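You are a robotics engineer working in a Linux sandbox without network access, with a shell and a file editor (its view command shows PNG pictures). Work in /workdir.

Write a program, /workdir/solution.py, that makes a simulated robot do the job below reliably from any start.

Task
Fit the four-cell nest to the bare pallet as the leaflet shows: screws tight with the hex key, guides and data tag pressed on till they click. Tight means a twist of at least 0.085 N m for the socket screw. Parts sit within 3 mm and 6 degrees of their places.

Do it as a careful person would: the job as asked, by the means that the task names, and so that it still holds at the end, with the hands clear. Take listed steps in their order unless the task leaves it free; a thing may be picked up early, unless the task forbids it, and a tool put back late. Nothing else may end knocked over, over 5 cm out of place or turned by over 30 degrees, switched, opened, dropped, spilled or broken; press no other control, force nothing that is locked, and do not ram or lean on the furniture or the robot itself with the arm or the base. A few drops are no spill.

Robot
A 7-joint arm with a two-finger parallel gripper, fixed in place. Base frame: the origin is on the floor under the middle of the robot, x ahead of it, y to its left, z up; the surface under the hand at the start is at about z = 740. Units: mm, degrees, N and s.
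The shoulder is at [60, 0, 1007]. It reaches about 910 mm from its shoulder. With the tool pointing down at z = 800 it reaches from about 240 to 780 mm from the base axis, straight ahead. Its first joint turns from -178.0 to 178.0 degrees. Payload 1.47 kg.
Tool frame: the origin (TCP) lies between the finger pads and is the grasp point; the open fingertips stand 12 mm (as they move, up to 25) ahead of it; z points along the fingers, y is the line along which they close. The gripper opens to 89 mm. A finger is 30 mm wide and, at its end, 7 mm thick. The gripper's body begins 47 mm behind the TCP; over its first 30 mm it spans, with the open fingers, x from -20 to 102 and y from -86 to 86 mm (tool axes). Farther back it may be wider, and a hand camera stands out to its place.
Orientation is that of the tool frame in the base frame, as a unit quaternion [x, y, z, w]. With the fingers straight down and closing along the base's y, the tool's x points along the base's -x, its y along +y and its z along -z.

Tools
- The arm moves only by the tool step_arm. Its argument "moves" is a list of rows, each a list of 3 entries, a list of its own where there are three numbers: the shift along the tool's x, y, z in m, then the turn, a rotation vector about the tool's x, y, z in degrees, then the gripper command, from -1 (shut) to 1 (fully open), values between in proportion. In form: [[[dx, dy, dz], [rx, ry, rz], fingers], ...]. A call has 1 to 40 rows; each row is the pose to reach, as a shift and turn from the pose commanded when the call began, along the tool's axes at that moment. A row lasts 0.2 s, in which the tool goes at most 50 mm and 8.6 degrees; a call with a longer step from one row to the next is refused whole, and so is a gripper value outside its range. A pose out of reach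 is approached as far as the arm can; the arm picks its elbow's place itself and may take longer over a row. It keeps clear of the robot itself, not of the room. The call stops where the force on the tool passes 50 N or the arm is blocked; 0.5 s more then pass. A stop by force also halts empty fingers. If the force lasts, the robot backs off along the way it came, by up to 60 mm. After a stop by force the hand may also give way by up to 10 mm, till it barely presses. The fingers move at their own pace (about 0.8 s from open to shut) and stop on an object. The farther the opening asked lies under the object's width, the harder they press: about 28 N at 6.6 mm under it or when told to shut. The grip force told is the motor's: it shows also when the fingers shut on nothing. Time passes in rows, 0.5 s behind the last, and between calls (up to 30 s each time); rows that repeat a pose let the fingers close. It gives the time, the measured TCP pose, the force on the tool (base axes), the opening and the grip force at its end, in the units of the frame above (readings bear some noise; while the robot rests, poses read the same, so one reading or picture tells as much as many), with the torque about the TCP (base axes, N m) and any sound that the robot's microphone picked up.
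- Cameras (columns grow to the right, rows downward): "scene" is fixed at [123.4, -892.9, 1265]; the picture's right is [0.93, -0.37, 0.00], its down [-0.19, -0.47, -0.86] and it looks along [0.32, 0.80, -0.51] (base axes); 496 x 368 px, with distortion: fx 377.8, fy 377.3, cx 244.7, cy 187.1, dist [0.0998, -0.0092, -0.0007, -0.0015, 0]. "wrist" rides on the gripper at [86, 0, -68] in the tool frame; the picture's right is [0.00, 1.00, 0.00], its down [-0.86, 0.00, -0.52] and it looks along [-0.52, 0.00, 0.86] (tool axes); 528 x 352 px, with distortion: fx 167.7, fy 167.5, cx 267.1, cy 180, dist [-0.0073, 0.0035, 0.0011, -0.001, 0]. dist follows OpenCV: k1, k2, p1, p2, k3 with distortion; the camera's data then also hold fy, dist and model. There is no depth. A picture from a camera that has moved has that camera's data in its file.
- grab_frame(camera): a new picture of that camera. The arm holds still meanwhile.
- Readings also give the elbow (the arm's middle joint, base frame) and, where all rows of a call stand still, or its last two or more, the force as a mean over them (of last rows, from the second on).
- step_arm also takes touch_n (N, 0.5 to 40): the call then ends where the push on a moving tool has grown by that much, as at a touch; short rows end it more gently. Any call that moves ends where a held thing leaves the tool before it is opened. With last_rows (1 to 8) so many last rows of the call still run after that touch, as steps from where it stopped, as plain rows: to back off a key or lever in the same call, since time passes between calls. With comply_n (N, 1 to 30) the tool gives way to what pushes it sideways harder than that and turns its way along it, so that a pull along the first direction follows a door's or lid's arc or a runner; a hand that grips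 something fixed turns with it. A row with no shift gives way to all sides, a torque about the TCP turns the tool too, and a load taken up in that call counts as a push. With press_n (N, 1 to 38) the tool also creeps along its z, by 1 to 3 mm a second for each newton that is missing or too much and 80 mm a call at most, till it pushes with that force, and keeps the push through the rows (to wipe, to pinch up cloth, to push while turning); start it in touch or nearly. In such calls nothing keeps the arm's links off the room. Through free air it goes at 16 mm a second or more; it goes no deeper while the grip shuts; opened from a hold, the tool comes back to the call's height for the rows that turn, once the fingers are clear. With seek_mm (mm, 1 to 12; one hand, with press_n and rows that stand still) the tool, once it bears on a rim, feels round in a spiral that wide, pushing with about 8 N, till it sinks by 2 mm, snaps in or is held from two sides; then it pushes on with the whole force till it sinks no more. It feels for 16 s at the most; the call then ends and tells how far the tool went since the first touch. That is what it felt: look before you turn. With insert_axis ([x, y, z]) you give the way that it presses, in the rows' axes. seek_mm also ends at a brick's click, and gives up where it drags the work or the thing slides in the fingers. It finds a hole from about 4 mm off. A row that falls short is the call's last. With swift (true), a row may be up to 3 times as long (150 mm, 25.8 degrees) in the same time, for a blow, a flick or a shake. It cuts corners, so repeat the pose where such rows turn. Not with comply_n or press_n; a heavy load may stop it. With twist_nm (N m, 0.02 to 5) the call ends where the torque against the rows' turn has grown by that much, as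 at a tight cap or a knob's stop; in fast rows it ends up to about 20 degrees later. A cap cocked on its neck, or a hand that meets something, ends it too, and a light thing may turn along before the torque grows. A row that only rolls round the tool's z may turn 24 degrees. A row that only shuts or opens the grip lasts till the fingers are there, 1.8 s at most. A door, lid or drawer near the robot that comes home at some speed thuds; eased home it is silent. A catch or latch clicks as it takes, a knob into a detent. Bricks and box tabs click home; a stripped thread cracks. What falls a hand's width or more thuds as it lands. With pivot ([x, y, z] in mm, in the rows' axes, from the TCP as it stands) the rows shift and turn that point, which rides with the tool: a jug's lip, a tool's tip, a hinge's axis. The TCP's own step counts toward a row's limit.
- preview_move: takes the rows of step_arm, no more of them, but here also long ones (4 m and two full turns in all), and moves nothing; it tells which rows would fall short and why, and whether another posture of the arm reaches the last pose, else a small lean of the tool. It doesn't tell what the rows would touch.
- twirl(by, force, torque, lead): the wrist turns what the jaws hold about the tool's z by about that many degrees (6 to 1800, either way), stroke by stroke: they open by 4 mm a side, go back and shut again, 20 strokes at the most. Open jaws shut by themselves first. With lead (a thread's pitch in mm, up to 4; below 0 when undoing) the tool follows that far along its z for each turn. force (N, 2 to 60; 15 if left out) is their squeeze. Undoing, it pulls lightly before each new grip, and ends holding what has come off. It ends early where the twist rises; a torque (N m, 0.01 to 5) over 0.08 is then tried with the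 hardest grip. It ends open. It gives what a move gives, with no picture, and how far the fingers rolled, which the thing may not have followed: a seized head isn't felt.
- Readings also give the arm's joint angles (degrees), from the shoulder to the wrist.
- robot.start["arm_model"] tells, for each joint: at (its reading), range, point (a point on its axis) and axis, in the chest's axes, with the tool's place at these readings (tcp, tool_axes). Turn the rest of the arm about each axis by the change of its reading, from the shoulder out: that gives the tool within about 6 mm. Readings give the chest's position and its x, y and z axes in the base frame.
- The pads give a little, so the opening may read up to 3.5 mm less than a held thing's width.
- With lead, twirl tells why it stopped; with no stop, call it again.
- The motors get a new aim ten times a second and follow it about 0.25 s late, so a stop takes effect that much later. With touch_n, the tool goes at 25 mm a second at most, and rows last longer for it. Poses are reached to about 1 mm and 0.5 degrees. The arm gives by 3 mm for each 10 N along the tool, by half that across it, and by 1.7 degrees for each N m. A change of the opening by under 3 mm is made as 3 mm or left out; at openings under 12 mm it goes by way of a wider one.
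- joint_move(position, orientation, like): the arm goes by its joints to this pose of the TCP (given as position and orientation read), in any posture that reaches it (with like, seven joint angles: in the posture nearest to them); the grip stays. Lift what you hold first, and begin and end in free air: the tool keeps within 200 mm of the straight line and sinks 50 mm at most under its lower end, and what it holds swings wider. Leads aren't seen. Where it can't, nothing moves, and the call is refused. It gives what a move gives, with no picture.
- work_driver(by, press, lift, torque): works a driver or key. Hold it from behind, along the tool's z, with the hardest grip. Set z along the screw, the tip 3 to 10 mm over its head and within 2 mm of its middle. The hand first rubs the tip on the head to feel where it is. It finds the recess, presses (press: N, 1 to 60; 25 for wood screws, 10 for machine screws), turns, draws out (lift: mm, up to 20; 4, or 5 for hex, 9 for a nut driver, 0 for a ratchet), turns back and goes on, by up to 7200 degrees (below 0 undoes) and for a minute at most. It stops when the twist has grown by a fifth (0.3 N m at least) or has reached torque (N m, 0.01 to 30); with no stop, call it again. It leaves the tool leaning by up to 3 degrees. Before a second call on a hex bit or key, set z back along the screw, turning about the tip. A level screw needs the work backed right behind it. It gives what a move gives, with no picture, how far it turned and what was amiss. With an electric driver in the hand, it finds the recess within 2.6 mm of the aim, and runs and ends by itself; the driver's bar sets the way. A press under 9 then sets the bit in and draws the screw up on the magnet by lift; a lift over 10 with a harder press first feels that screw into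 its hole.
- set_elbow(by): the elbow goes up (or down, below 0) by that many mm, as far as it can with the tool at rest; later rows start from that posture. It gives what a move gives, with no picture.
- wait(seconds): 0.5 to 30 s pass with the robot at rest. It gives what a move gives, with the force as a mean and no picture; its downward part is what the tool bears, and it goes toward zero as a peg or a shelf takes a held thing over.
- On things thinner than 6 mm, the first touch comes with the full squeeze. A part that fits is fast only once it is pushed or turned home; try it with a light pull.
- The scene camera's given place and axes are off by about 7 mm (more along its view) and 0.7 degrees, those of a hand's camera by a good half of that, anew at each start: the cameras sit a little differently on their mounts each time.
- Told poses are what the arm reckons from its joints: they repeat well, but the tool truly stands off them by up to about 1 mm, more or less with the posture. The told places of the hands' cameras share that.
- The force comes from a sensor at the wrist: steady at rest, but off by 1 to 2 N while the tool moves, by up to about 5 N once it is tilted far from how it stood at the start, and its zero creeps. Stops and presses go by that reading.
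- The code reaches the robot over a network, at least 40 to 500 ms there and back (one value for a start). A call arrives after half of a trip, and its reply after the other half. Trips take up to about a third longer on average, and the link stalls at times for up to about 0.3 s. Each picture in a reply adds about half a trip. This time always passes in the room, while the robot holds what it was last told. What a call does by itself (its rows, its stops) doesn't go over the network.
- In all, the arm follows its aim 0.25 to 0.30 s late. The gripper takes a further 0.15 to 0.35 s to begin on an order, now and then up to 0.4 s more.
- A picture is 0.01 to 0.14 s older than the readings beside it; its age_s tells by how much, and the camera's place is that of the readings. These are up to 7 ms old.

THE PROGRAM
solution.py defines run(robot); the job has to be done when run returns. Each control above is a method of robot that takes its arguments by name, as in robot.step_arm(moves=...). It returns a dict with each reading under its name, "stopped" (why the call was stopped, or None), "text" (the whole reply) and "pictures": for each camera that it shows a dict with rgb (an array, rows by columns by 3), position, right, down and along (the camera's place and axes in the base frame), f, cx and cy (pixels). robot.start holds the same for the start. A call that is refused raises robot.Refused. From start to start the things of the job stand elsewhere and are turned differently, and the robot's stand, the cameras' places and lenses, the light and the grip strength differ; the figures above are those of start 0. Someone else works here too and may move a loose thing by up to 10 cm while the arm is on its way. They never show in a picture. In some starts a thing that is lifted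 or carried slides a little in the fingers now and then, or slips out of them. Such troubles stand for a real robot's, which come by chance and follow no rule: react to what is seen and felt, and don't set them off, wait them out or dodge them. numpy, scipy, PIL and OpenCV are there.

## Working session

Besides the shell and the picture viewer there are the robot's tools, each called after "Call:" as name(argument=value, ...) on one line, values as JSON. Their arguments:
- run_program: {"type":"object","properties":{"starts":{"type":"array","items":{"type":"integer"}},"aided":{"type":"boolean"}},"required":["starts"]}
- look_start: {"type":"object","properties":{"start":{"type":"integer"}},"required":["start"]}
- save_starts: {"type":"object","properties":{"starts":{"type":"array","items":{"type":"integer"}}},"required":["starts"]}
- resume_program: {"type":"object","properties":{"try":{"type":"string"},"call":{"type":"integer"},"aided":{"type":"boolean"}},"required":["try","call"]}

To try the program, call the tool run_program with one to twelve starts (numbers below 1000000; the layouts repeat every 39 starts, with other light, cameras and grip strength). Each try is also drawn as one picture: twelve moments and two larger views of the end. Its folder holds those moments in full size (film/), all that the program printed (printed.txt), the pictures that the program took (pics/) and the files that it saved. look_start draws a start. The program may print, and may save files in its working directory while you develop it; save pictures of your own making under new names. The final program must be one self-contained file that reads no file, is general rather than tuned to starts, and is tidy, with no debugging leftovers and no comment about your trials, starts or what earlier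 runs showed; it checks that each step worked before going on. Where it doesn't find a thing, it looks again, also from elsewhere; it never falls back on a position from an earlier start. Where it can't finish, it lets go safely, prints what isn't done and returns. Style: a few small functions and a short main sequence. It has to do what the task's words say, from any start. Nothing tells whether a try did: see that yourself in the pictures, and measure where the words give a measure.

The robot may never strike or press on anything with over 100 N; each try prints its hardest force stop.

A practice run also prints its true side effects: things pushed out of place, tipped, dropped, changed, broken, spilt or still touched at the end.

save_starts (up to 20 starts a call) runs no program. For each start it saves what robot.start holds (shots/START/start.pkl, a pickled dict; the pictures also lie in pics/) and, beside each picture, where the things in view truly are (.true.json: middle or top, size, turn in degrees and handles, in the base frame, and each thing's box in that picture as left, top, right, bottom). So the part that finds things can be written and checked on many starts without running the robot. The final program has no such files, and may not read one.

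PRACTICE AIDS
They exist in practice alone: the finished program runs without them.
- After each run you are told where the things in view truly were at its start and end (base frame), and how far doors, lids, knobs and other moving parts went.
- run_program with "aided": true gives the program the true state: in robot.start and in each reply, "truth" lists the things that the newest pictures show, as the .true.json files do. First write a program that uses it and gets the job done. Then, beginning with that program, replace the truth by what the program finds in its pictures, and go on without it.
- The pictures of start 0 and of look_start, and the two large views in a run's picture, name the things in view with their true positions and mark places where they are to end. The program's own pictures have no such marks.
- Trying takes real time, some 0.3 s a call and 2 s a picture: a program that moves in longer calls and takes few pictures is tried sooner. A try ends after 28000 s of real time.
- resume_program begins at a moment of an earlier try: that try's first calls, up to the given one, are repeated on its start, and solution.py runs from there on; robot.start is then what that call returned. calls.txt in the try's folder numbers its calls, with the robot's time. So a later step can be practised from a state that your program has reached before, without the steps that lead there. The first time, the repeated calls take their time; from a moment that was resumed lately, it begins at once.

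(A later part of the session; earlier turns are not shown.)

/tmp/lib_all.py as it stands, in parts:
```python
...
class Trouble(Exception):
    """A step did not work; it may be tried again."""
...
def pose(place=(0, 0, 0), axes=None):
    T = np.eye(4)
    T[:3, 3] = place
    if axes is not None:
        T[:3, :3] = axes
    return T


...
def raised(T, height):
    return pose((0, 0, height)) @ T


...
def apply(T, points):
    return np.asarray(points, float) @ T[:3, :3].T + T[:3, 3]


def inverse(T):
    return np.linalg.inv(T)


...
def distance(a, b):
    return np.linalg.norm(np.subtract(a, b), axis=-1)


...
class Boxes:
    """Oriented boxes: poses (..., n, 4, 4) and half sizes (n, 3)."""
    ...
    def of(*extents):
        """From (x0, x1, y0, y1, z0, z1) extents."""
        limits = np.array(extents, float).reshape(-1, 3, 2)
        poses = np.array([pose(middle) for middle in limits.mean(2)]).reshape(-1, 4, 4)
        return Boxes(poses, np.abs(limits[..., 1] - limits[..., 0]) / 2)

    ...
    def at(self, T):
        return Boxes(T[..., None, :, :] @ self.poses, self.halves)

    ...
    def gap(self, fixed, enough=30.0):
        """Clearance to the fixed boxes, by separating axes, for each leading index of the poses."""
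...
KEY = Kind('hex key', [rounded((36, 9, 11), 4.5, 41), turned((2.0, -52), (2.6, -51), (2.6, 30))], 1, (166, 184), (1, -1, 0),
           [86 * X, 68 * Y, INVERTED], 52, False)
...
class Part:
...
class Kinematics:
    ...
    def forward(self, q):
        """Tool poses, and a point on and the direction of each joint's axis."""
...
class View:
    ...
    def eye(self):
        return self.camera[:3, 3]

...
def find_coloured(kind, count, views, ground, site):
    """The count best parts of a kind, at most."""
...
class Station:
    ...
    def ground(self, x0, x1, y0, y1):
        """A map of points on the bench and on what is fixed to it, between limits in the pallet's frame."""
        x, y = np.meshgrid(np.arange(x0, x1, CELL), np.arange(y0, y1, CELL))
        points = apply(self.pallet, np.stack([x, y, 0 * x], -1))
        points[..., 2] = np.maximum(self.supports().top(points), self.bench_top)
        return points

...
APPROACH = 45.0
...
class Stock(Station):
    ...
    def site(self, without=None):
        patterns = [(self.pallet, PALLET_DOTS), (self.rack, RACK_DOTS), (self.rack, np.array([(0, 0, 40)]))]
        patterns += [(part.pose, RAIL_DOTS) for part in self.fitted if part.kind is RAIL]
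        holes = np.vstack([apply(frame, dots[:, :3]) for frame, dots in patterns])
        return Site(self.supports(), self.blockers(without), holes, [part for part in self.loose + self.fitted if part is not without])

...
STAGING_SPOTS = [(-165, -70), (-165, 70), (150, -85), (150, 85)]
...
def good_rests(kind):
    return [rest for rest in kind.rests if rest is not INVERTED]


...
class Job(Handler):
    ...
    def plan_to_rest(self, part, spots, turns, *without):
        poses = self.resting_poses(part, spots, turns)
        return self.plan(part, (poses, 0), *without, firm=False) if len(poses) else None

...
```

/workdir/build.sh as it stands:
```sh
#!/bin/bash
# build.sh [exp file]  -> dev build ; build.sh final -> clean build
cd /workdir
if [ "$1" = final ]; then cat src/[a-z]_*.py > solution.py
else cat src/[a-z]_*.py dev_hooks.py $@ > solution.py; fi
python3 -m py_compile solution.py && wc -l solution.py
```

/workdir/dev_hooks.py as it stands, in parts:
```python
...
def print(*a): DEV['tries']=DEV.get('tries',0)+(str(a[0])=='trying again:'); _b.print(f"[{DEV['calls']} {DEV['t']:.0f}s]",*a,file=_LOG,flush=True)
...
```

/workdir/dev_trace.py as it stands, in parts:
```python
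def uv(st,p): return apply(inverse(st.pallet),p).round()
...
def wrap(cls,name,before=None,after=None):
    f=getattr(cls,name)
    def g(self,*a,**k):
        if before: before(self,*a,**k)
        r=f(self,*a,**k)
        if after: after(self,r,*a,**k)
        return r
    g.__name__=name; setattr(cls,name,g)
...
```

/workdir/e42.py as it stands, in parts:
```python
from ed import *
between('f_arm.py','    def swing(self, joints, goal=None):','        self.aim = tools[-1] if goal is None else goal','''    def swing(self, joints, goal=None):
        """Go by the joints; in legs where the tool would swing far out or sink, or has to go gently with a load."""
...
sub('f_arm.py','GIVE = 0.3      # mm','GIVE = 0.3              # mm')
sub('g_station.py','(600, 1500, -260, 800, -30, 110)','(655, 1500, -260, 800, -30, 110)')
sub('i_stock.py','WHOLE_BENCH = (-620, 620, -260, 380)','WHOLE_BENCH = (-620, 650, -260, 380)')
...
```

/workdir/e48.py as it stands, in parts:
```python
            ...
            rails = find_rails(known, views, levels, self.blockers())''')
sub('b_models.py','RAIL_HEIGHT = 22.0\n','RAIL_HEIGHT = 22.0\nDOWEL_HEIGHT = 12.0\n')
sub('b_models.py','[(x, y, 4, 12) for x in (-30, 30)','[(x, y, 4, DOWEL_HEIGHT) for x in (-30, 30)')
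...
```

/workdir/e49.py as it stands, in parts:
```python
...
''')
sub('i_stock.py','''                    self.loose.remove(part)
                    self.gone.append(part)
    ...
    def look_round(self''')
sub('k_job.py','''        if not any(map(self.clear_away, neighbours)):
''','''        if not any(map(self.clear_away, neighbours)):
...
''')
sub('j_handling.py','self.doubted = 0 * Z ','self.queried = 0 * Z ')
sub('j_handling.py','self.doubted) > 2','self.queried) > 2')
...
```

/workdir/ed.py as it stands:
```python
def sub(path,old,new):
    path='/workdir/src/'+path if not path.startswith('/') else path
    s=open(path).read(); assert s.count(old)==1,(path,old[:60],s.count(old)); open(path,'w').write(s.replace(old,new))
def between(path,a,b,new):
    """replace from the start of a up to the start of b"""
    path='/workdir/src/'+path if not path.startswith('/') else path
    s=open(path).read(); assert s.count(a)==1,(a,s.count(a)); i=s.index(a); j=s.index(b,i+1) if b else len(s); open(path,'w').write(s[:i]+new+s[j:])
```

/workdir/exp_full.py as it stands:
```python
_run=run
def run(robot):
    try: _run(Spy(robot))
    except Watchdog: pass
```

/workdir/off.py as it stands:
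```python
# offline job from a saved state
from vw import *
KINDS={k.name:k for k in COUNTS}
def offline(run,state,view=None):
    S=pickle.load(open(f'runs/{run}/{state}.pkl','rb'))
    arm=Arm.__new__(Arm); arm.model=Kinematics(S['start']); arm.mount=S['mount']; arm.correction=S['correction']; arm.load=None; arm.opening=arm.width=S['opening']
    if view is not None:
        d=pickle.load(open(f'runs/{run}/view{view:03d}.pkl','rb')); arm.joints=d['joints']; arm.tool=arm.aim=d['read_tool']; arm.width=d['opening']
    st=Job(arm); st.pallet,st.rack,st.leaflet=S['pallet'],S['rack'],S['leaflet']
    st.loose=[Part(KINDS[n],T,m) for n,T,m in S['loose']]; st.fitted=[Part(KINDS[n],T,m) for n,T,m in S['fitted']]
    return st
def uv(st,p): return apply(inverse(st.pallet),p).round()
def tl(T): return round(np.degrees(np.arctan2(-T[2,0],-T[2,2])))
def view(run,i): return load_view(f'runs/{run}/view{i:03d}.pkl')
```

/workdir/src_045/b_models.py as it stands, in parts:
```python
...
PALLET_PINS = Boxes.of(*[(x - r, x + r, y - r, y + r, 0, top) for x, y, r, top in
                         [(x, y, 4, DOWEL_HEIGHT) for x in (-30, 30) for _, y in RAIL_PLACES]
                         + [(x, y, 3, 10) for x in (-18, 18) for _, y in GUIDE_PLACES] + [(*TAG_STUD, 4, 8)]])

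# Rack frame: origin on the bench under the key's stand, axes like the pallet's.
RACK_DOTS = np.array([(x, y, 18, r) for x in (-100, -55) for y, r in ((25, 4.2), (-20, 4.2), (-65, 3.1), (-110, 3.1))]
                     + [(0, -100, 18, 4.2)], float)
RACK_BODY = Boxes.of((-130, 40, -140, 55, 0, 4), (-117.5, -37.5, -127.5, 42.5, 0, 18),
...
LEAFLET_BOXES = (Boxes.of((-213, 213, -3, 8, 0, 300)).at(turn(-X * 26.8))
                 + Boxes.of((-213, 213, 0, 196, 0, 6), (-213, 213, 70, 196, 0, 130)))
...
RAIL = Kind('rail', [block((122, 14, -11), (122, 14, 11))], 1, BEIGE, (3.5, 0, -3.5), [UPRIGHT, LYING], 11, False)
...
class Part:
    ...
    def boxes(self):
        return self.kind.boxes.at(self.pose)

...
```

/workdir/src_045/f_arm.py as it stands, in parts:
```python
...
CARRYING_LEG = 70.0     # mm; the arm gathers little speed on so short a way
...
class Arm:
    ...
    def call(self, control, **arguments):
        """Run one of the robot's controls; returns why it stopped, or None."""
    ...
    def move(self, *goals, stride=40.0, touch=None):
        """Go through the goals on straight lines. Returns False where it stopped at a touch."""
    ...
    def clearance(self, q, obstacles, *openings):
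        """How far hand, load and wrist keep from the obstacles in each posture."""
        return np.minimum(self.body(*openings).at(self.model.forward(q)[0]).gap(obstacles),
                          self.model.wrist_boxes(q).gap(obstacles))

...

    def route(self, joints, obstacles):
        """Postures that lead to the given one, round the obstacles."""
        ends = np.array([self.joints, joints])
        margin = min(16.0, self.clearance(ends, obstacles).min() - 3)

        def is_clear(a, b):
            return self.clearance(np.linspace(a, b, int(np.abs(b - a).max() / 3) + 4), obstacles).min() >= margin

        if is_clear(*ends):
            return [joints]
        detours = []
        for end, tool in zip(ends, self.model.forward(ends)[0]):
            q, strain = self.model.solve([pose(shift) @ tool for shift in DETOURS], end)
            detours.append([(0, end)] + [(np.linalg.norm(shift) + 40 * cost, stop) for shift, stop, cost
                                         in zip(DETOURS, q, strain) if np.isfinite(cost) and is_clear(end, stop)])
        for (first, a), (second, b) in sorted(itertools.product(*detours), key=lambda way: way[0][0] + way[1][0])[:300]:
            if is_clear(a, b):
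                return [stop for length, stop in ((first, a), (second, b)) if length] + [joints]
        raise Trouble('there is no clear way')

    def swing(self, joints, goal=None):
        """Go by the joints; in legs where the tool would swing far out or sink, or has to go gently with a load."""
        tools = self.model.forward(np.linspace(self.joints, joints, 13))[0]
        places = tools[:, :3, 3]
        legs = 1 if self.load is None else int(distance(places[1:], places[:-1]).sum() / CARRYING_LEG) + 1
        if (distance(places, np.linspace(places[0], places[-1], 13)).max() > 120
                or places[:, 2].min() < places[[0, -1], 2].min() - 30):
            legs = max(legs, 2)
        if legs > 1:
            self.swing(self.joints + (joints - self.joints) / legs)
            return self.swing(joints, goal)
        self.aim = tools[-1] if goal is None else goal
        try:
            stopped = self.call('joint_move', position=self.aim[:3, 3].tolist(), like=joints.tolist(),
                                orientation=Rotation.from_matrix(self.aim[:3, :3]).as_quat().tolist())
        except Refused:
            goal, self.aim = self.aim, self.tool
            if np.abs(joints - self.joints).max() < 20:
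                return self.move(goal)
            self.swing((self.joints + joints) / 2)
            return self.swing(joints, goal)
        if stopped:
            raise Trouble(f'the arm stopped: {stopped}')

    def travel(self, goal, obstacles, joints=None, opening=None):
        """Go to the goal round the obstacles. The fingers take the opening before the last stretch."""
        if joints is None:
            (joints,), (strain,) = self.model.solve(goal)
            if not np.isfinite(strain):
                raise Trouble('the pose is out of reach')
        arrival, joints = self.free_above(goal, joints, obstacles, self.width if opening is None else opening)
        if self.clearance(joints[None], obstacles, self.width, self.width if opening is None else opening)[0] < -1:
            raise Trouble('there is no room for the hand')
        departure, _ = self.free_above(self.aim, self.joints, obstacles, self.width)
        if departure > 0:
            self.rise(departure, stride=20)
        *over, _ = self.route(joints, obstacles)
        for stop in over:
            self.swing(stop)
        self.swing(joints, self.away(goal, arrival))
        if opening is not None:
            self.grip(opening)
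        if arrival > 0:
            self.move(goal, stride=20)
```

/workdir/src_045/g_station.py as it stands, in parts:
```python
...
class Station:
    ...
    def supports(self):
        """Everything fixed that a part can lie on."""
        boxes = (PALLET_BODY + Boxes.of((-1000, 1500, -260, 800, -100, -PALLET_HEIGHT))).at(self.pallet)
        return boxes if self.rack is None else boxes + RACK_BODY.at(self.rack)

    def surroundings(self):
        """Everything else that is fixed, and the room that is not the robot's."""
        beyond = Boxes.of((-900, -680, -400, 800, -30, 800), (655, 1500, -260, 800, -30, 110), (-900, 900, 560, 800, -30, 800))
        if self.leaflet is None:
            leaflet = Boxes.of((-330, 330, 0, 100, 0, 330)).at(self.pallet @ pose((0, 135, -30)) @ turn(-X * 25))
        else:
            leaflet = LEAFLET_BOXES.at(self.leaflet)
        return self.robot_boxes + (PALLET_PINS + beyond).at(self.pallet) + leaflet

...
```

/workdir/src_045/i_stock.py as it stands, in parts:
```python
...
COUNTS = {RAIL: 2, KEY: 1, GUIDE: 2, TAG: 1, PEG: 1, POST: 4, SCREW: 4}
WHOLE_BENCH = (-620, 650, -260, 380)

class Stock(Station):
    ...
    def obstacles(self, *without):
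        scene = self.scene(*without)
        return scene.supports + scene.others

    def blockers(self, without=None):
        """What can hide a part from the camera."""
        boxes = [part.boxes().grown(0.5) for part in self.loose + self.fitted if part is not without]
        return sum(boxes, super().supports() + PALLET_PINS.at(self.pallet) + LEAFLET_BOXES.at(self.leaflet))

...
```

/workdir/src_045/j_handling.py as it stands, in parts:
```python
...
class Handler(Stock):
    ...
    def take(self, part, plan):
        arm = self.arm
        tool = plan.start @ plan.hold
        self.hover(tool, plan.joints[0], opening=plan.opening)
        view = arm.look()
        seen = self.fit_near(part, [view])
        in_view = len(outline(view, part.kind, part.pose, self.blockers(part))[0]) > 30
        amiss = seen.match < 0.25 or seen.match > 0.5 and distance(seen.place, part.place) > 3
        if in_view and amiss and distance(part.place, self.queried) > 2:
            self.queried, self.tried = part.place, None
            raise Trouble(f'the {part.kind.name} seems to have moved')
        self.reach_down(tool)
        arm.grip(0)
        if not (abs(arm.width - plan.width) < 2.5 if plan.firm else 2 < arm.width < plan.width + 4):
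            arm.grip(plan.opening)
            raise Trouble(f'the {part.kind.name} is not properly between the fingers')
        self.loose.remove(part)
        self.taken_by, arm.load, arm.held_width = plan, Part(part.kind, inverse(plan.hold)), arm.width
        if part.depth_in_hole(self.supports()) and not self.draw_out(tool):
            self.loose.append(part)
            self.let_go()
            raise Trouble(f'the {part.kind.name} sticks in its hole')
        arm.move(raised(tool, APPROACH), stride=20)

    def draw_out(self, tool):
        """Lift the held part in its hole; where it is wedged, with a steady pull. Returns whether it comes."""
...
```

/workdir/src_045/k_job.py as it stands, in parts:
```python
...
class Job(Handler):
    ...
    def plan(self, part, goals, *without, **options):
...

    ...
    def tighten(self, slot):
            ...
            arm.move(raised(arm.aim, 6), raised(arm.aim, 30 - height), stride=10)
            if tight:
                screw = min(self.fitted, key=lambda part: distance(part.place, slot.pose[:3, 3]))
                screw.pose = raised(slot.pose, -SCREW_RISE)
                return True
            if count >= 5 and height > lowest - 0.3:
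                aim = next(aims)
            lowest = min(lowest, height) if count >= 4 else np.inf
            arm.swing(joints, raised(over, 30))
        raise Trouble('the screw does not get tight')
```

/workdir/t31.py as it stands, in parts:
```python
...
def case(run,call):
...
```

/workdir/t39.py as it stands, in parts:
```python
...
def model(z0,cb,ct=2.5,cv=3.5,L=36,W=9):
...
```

```bash
cd /workdir && cat > e1.py <<'E'
from ed import *
between('f_arm.py','    def route(self, joints, obstacles):','        if is_clear(*ends):','''    def route(self, joints, obstacles):
        """Postures that lead to the given one, round the obstacles. Only near its ends may the way be narrow."""
        ends = np.array([self.joints, joints])
        tools, margins = self.model.forward(ends)[0], self.clearance(ends, obstacles) - 3

        def is_clear(a, b):
            q = np.linspace(a, b, int(np.abs(b - a).max() / 3) + 4)
            away = distance(self.model.forward(q)[0][:, None, :3, 3], tools[:, :3, 3])
            return (self.clearance(q, obstacles) >= np.minimum(16, (margins + np.maximum(0, away - 40) / 10).min(1))).all()

''')
sub('f_arm.py','for end, tool in zip(ends, self.model.forward(ends)[0]):','for end, tool in zip(ends, tools):')
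between('f_arm.py','    def swing(self, joints, goal=None):','    def travel(','''    def swing(self, start, end, goal=None):
        """Go from one posture to another; in legs where the tool would swing far out or sink, or carries a load."""
        tools = self.model.forward(np.linspace(start, end, 13))[0]
        places = tools[:, :3, 3]
        legs = 1 if self.load is None else int(distance(places[1:], places[:-1]).sum() / CARRYING_LEG) + 1
        if (distance(places, np.linspace(places[0], places[-1], 13)).max() > 120
                or places[:, 2].min() < places[[0, -1], 2].min() - 30):
            legs = max(legs, 2)
        if legs == 1 and self.leap(end, tools[-1] if goal is None else goal):
            return
        if legs > 1 or np.abs(end - start).max() > 20:
            stop = start + (end - start) / max(legs, 2)
            self.swing(start, stop)
            self.swing(stop, end, goal)
        elif not self.move(tools[-1] if goal is None else goal, touch=12):
            raise Trouble('something is in the way of the arm')

    def leap(self, joints, goal):
        """Go to the goal by the joints. Returns False where the robot finds no way."""
        before, self.aim = self.aim, goal
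        try:
            stopped = self.call('joint_move', position=goal[:3, 3].tolist(), like=joints.tolist(),
                                orientation=Rotation.from_matrix(goal[:3, :3]).as_quat().tolist())
        except Refused:
            self.aim = before
            return False
        if stopped:
            raise Trouble(f'the arm stopped: {stopped}')
        return True

''')
sub('f_arm.py','''        for stop in over:
            self.swing(stop)
        self.swing(joints, self.away(goal, arrival))''','''        for stop in over:
            self.swing(self.joints, stop)
        self.swing(self.joints, joints, self.away(goal, arrival))''')
sub('k_job.py','arm.swing(joints, raised(over, 30))','arm.swing(arm.joints, joints, raised(over, 30))')
sub('j_handling.py','''        arm.move(raised(tool, APPROACH), stride=20)

    def draw_out''','''        shift = self.shift_from_leaflet(tool)
        if shift is not None:
            tool, plan.start = shift @ tool, shift @ plan.start
            arm.move(raised(arm.aim, 2), raised(tool, 2), stride=5, touch=8)
        arm.move(raised(tool, APPROACH), stride=20)

    def shift_from_leaflet(self, tool):
        """The sideways shift that draws the held part out from under the leaflet's end, or None where none is needed."""
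        outwards = self.leaflet[:3, 0] * np.sign(apply(inverse(self.leaflet), tool[:3, 3])[0])
        lifted = np.array([raised(tool, height) for height in range(20, 100, 10)])
        for length in range(0, 100, 10):
            if self.arm.load.boxes().at(pose(length * outwards) @ lifted).gap(LEAFLET_BOXES.at(self.leaflet)).min() > 3:
                return pose(length * outwards) if length else None

    def draw_out''')
sub('b_models.py','''

# Rack frame''','''
DISH = Boxes.of((-478, -322, 258, 412, -30, 14))

# Rack frame''')
sub('g_station.py','(PALLET_PINS + beyond).at(self.pallet)','(PALLET_PINS + DISH + beyond).at(self.pallet)')
sub('i_stock.py','super().supports() + PALLET_PINS.at(self.pallet)','super().supports() + (PALLET_PINS + DISH).at(self.pallet)')
sub('i_stock.py','WHOLE_BENCH = (-620, 650, -260, 380)','WHOLE_BENCH = (-540, 650, -256, 380)')
E
python3 e1.py && cat ed.py && grep -n "swing(" src/*.py exp_*.py dev_*.py simjob.py; grep -n "WHOLE_BENCH" src/*.py; cat exp_drop.py; python3 - <<'E'
from off import *
import glob
for f in sorted(glob.glob('runs/04[2345]_start*/state.pkl')):
    S=pickle.load(open(f,'rb'))
    for n,T,m in S['loose']:
        if n=='rail':
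            P=apply(inverse(S['pallet'])@T,RAIL.points)
            if P[:,0].min()<-520 or P[:,1].max()>230: print(f[5:18],P.min(0).round(),P.max(0).round())
E
```

```text
def sub(path,old,new):
    path='/workdir/src/'+path if not path.startswith('/') else path
    s=open(path).read(); assert s.count(old)==1,(path,old[:60],s.count(old)); open(path,'w').write(s.replace(old,new))
def between(path,a,b,new):
    """replace from the start of a up to the start of b"""
    path='/workdir/src/'+path if not path.startswith('/') else path
    s=open(path).read(); assert s.count(a)==1,(a,s.count(a)); i=s.index(a); j=s.index(b,i+1) if b else len(s); open(path,'w').write(s[:i]+new+s[j:])
src/f_arm.py:150:    def swing(self, start, end, goal=None):
src/f_arm.py:162:            self.swing(start, stop)
src/f_arm.py:163:            self.swing(stop, end, goal)
src/f_arm.py:194:            self.swing(self.joints, stop)
src/f_arm.py:195:        self.swing(self.joints, joints, self.away(goal, arrival))
src/k_job.py:355:            arm.swing(arm.joints, joints, raised(over, 30))
exp_cap.py:25:        arm.move(tool_at(c,yaw)) if side==0 else arm.swing(joints,tool_at(c,yaw))
exp_drive2.py:27:            arm.swing(joints,tool_at(head+5*Z,yaw)); driver(360); arm.rise(10); vis(); h=2
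exp_drive2.py:29:            arm.swing(joints,tool_at(head+h*Z,yaw)); show('hover')
exp_drive2.py:42:            arm.swing(joints,tool_at(head+h*Z,yaw)); driver(1800); arm.rise(15); vis()
exp_speed.py:7:    (q,),_=arm.model.solve(base); arm.swing(q,base)
src/i_stock.py:4:WHOLE_BENCH = (-540, 650, -256, 380)
src/i_stock.py:53:        self.search(views, WHOLE_BENCH)
src/i_stock.py:83:        (x0, x1, y0, y1), (x, y, _) = WHOLE_BENCH, apply(inverse(self.pallet), place)
src/i_stock.py:151:                self.search(self.views_from(viewpoints, self.obstacles()), WHOLE_BENCH)

# practice only: the hand itself lets go of some parts on the way, to exercise the recovery
import random as _random
_rng=_random.Random()
DEV['limit']=3800; DEV['maxtries']=26; DEV['drops']=0
def _arm_drop(s,r,p,pl):
    chance={'rail':0.4,'hex key':0.3,'side guide':0.3}.get(p.kind.name,0.2)
    DEV['drop_in']=_rng.randint(1,9) if _rng.random()<chance and DEV['drops']<5 else -1
wrap(Job,'take',None,_arm_drop)
def _let_fall(arm):
    DEV['drop_in']=-1; DEV['drops']+=1; name=arm.load.kind.name; arm.load=None
    arm.grip(min(arm.width+14,FULL_OPENING)); arm.call('wait',seconds=0.5); arm.grip(0)
    print('LET FALL',name,arm.tool[:3,3].round(),'tilt',tl(arm.tool))
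    raise Dropped('it slipped out of the fingers')
def _after_call(arm,r,control,**k):
    if control=='joint_move' and arm.load is not None and DEV.get('drop_in',-1)>0:
        DEV['drop_in']-=1
        if DEV['drop_in']==0: _let_fall(arm)
wrap(Arm,'call',None,_after_call)
def _at_goal(s):
    if DEV.get('drop_in',-1)>0 and _rng.random()<0.5: _let_fall(s.arm)
    DEV['drop_in']=-1
wrap(Job,'check_hold',_at_goal)
043_start119/ [-443.   -2.  -30.] [-352.  241.   -7.]
044_start139/ [-310.    8.  -29.] [-260.  253.   -7.]
045_start139/ [-310.    8.  -30.] [-260.  253.   -7.]
```

```bash
cd /workdir && cat >> dev_trace.py <<'E'
wrap(Arm,'leap',None,lambda s,r,j,g:r or print('    LEAP REFUSED',s.joints,j.round(),s.tool[:3,3].round(),g[:3,3].round()))
wrap(Arm,'route',None,lambda s,r,*a:len(r)>1 and print('    detour',len(r)-1))
wrap(Job,'shift_from_leaflet',None,lambda s,r,t:r is not None and print('    SHIFT FROM LEAFLET',r[:3,3].round()))
E
./build.sh dev_trace.py exp_drop.py exp_full.py; cat t31.py; cat lib.py | head -20; python3 - <<'E'
from t31 import *
st,V=case('045_start142',402)
key=[p for p in st.loose if p.kind is KEY]
print(key, [v.eye.round() for v in V])
ks=find_coloured(KEY,1,V,st.ground(150,300,130,280),st.site(key[0] if key else None))
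k=ks[0]; print(uv(st,k.place),k.match)
st.loose=[p for p in st.loose if p.kind is not KEY]+[k]
pl=st.plan_to_rest(k,STAGING_SPOTS,good_rests(KEY))
print(pl.cost,pl.width)
st.arm.load=Part(KEY,inverse(pl.hold))
s=st.shift_from_leaflet(pl.start@pl.hold); print(s)
E
```

```text
2425 solution.py
from off import *
import re
def case(run,call):
    states=sorted([int(re.findall(r'state(\d+)',p)[0]) for p in glob.glob(f'runs/{run}/state[0-9]*.pkl')])
    s=max([x for x in states if x<=call],default='')
    P=sorted(glob.glob(f'runs/{run}/view*.pkl')); calls=[pickle.load(open(p,'rb'))['call'] for p in P]
    i=max(k for k,c in enumerate(calls) if c<=call)
    return offline(run,f'state{s}',i),[view(run,i-1),view(run,i)]
def draw(st,p,pu,name):
    k=2.0; c=apply(inverse(st.pallet),p.place); im=np.full((520,400,3),255,np.uint8)
    def px(P): q=apply(inverse(st.pallet),P); return np.int32(np.c_[200+(q[:,0]-c[0])*k,260-(q[:,1]-c[1])*k])
    def poly(P,col,w=1): cv2.polylines(im,[cv2.convexHull(px(P))],True,col,w)
    B=st.obstacles(p)
    for T,h in zip(B.poses,B.halves):
        if h.max()<250: poly(apply(T,np.array(list(itertools.product((-1,1),repeat=3)))*h),(0,0,0))
    for S in p.kind.solids: poly(apply(p.pose,S),(255,0,0))
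    if pu:
      for T,col in((pu.start,(0,150,0)),(pu.end,(0,0,255))):
        for s in(-1,1):
            poly(apply(T,list(itertools.product((-15.2,15.2),(s*pu.opening/2,s*(pu.opening/2+7)),(fingertip(pu.opening),fingertip(pu.opening)-6)))),col)
    cv2.putText(im,name,(4,16),0,0.5,(255,0,255),1)
    return im
if __name__=='__main__':
  ims=[]
  for run in sorted(glob.glob('runs/03[478]_start*')):
    run=run[5:]; last=None; n=0
    for l in open(f'runs/{run}/log.txt'):
        m=re.match(r'\[(\d+) .*SHOVE (.*?) \[(.*?)\]',l)
        if not m: continue
        at=np.array(m[3].split(),float)
        if last is not None and distance(at,last)<14 or n>=2: continue
        last=at; n+=1
        if len(sys.argv)>1 and not re.search(sys.argv[1],run): continue
        st,V=case(run,int(m[1])); kind=KINDS[m[2]]; place=apply(st.pallet,at)
        ps=[q for q in st.loose if q.kind is kind]
        if not ps: continue
        p=min(ps,key=lambda q:distance(q.place,place)); p.pose=pose(place,p.pose[:3,:3])
        ok=st.measure(p,V); t=time.time()
        pu=plan_push(st.arm.model,p,heading(st.pallet[:3,0]),st.scene(p),[])
        print(run,m[1],kind.name,ok,uv(st,p.place),(inverse(st.pallet)@p.pose)[:3,2],'->',pu and (uv(st,pu.end[:3,3])-uv(st,pu.start[:3,3]),pu.on_shank,pu.opening,tl(pu.start),round(pu.cost,1)),'%.0fs'%(time.time()-t),flush=True)
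        ims.append(draw(st,p,pu,run))
  sheet(ims,5,scale=0.8)
import glob
exec(compile(''.join(open(f).read() for f in sorted(glob.glob('/workdir/src/[a-y]_*.py'))),'/tmp/lib_all.py','exec'))
open('/tmp/lib_all.py','w').write(''.join(open(f).read() for f in sorted(glob.glob('/workdir/src/[a-y]_*.py'))))
import pickle, json, time
np.set_printoptions(precision=2,suppress=True,linewidth=170)
def save(n,rgb): cv2.imwrite(n,np.clip(rgb,0,255).astype(np.uint8)[...,::-1])

def load_view(path,mount=None,correction=None):
    d=pickle.load(open(path,'rb'))
    v=View.__new__(View); v.rgb=d['rgb'].astype(np.float32); v.told=v.camera=d['told']; v.focal=d['focal']; v.centre=d['centre']; v.distortion=d['distortion']; v.opening=d['opening']; v.images={}; v.smooth=cv2.GaussianBlur(v.rgb,(0,0),0.55)
    v.read_tool=d['read_tool']; v.truth=d['truth']; v.path=path; v.call=d['call']
    return v.locate(d['mount'] if mount is None else mount, d['correction'] if correction is None else correction)
def load_run(run):
    S=pickle.load(open(f'{run}/state.pkl','rb'))
    V=[load_view(p,S['mount'],S['correction']) for p in sorted(glob.glob(f'{run}/view*.pkl'))]
    return S,V
[Part(kind=Kind(name='hex key', solids=[array([[-31.5 ,  -4.5 ,  30.  ],
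       [-31.5 ,  -9.  ,  34.5 ],
       [-31.5 ,  -7.68,  31.32],
       [-36.  ,  -4.5 ,  34.5 ],
       [-34.68,  -4.5 ,  31.32],
       [-34.68,  -7.68,  34.5 ],
       [-34.1 ,  -7.1 ,  31.9 ],
       [-31.5 ,  -4.5 ,  52.  ],
       [-31.5 ,  -9.  ,  47.5 ],
       [-31.5 ,  -7.68,  50.68],
       [-36.  ,  -4.5 ,  47.5 ],
       [-34.68,  -4.5 ,  50.68],
       [-34.68,  -7.68,  47.5 ],
       [-34.1 ,  -7.1 ,  50.1 ],
       [-31.5 ,   4.5 ,  30.  ],
       [-31.5 ,   9.  ,  34.5 ],
       [-31.5 ,   7.68,  31.32],
       [-36.  ,   4.5 ,  34.5 ],
       [-34.68,   4.5 ,  31.32],
       [-34.68,   7.68,  34.5 ],
       [-34.1 ,   7.1 ,  31.9 ],
       [-31.5 ,   4.5 ,  52.  ],
       [-31.5 ,   9.  ,  47.5 ],
       [-31.5 ,   7.68,  50.68],
       [-36.  ,   4.5 ,  47.5 ],
       [-34.68,   4.5 ,  50.68],
       [-34.68,   7.68,  47.5 ],
       [-34.1 ,   7.1 ,  50.1 ],
       [ 31.5 ,  -4.5 ,  30.  ],
       [ 31.5 ,  -9.  ,  34.5 ],
       [ 31.5 ,  -7.68,  31.32],
       [ 36.  ,  -4.5 ,  34.5 ],
       [ 34.68,  -4.5 ,  31.32],
       [ 34.68,  -7.68,  34.5 ],
       [ 34.1 ,  -7.1 ,  31.9 ],
       [ 31.5 ,  -4.5 ,  52.  ],
       [ 31.5 ,  -9.  ,  47.5 ],
       [ 31.5 ,  -7.68,  50.68],
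       [ 36.  ,  -4.5 ,  47.5 ],
       [ 34.68,  -4.5 ,  50.68],
       [ 34.68,  -7.68,  47.5 ],
       [ 34.1 ,  -7.1 ,  50.1 ],
       [ 31.5 ,   4.5 ,  30.  ],
       [ 31.5 ,   9.  ,  34.5 ],
       [ 31.5 ,   7.68,  31.32],
       [ 36.  ,   4.5 ,  34.5 ],
       [ 34.68,   4.5 ,  31.32],
       [ 34.68,   7.68,  34.5 ],
       [ 34.1 ,   7.1 ,  31.9 ],
       [ 31.5 ,   4.5 ,  52.  ],
       [ 31.5 ,   9.  ,  47.5 ],
       [ 31.5 ,   7.68,  50.68],
       [ 36.  ,   4.5 ,  47.5 ],
       [ 34.68,   4.5 ,  50.68],
       [ 34.68,   7.68,  47.5 ],
       [ 34.1 ,   7.1 ,  50.1 ]]), array([[  2.  ,   0.  , -52.  ],
       [  1.93,   0.52, -52.  ],
       [  1.73,   1.  , -52.  ],
       [  1.41,   1.41, -52.  ],
       [  1.  ,   1.73, -52.  ],
       [  0.52,   1.93, -52.  ],
       [  0.  ,   2.  , -52.  ],
       [ -0.52,   1.93, -52.  ],
       [ -1.  ,   1.73, -52.  ],
       [ -1.41,   1.41, -52.  ],
       [ -1.73,   1.  , -52.  ],
       [ -1.93,   0.52, -52.  ],
       [ -2.  ,   0.  , -52.  ],
       [ -1.93,  -0.52, -52.  ],
       [ -1.73,  -1.  , -52.  ],
       [ -1.41,  -1.41, -52.  ],
       [ -1.  ,  -1.73, -52.  ],
       [ -0.52,  -1.93, -52.  ],
       [ -0.  ,  -2.  , -52.  ],
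       [  0.52,  -1.93, -52.  ],
       [  1.  ,  -1.73, -52.  ],
       [  1.41,  -1.41, -52.  ],
       [  1.73,  -1.  , -52.  ],
       [  1.93,  -0.52, -52.  ],
       [  2.6 ,   0.  , -51.  ],
       [  2.51,   0.67, -51.  ],
       [  2.25,   1.3 , -51.  ],
       [  1.84,   1.84, -51.  ],
       [  1.3 ,   2.25, -51.  ],
       [  0.67,   2.51, -51.  ],
       [  0.  ,   2.6 , -51.  ],
       [ -0.67,   2.51, -51.  ],
       [ -1.3 ,   2.25, -51.  ],
       [ -1.84,   1.84, -51.  ],
       [ -2.25,   1.3 , -51.  ],
       [ -2.51,   0.67, -51.  ],
       [ -2.6 ,   0.  , -51.  ],
       [ -2.51,  -0.67, -51.  ],
       [ -2.25,  -1.3 , -51.  ],
       [ -1.84,  -1.84, -51.  ],
       [ -1.3 ,  -2.25, -51.  ],
       [ -0.67,  -2.51, -51.  ],
       [ -0.  ,  -2.6 , -51.  ],
       [  0.67,  -2.51, -51.  ],
       [  1.3 ,  -2.25, -51.  ],
       [  1.84,  -1.84, -51.  ],
       [  2.25,  -1.3 , -51.  ],
       [  2.51,  -0.67, -51.  ],
       [  2.6 ,   0.  ,  30.  ],
       [  2.51,   0.67,  30.  ],
       [  2.25,   1.3 ,  30.  ],
       [  1.84,   1.84,  30.  ],
       [  1.3 ,   2.25,  30.  ],
       [  0.67,   2.51,  30.  ],
       [  0.  ,   2.6 ,  30.  ],
       [ -0.67,   2.51,  30.  ],
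       [ -1.3 ,   2.25,  30.  ],
       [ -1.84,   1.84,  30.  ],
       [ -2.25,   1.3 ,  30.  ],
       [ -2.51,   0.67,  30.  ],
       [ -2.6 ,   0.  ,  30.  ],
       [ -2.51,  -0.67,  30.  ],
       [ -2.25,  -1.3 ,  30.  ],
       [ -1.84,  -1.84,  30.  ],
       [ -1.3 ,  -2.25,  30.  ],
       [ -0.67,  -2.51,  30.  ],
       [ -0.  ,  -2.6 ,  30.  ],
       [  0.67,  -2.51,  30.  ],
       [  1.3 ,  -2.25,  30.  ],
       [  1.84,  -1.84,  30.  ],
       [  2.25,  -1.3 ,  30.  ],
       [  2.51,  -0.67,  30.  ]])], shown=1, colour=(166, 184), mix=(1, -1, 0), rests=[array([86.,  0.,  0.]), array([ 0., 68.,  0.]), array([180.,   0.,   0.])], seat=52, is_round=False), pose=array([[   1.  ,   -0.01,    0.  ,  471.43],
       [   0.01,    1.  ,    0.02, -385.59],
       [  -0.  ,   -0.02,    1.  ,  795.54],
       [   0.  ,    0.  ,    0.  ,    1.  ]]), match=np.float64(0.8377696468362272))] [array([ 672., -257.,  891.]), array([ 600., -135.,  905.])]
[221. 208. -13.] 0.6078006332525105Traceback (most recent call last):
  File "<stdin>", line 9, in <module>
AttributeError: 'NoneType' object has no attribute 'cost'
```

```bash
cd /workdir && python3 - <<'E'
from t31 import *
st,V=case('045_start142',402)
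key=[p for p in st.loose if p.kind is KEY]
k=find_coloured(KEY,1,V,st.ground(150,300,130,280),st.site(key[0]))[0]
print(apply(inverse(st.leaflet),k.place), apply(inverse(st.leaflet)@k.pose,[(36,0,41),(-36,0,41),(0,0,-52)]))
st.arm.load=Part(KEY,np.eye(4))
print(st.shift_from_leaflet(k.pose))
# all parts at their starting places must need no shift
import glob
n=0
for f in sorted(glob.glob('runs/04[2345]_start*/state.pkl')):
    st=offline(f.split('/')[1],'state')
    for p in st.loose:
        st.arm.load=Part(p.kind,np.eye(4)); s=st.shift_from_leaflet(p.pose); n+=1
        if s is not None: print(f,p.kind.name,uv(st,p.place),s[:3,3])
print(n)
E
```

```text
[194.81 -22.63  16.64] [[195.11  31.89  14.31]
 [248.82 -16.04  12.5 ]
 [160.37 -61.37  20.75]]
[[  1.     0.     0.     0.76]
 [  0.     1.     0.   -29.99]
 [  0.     0.     1.     0.  ]
 [  0.     0.     0.     1.  ]]
718
```

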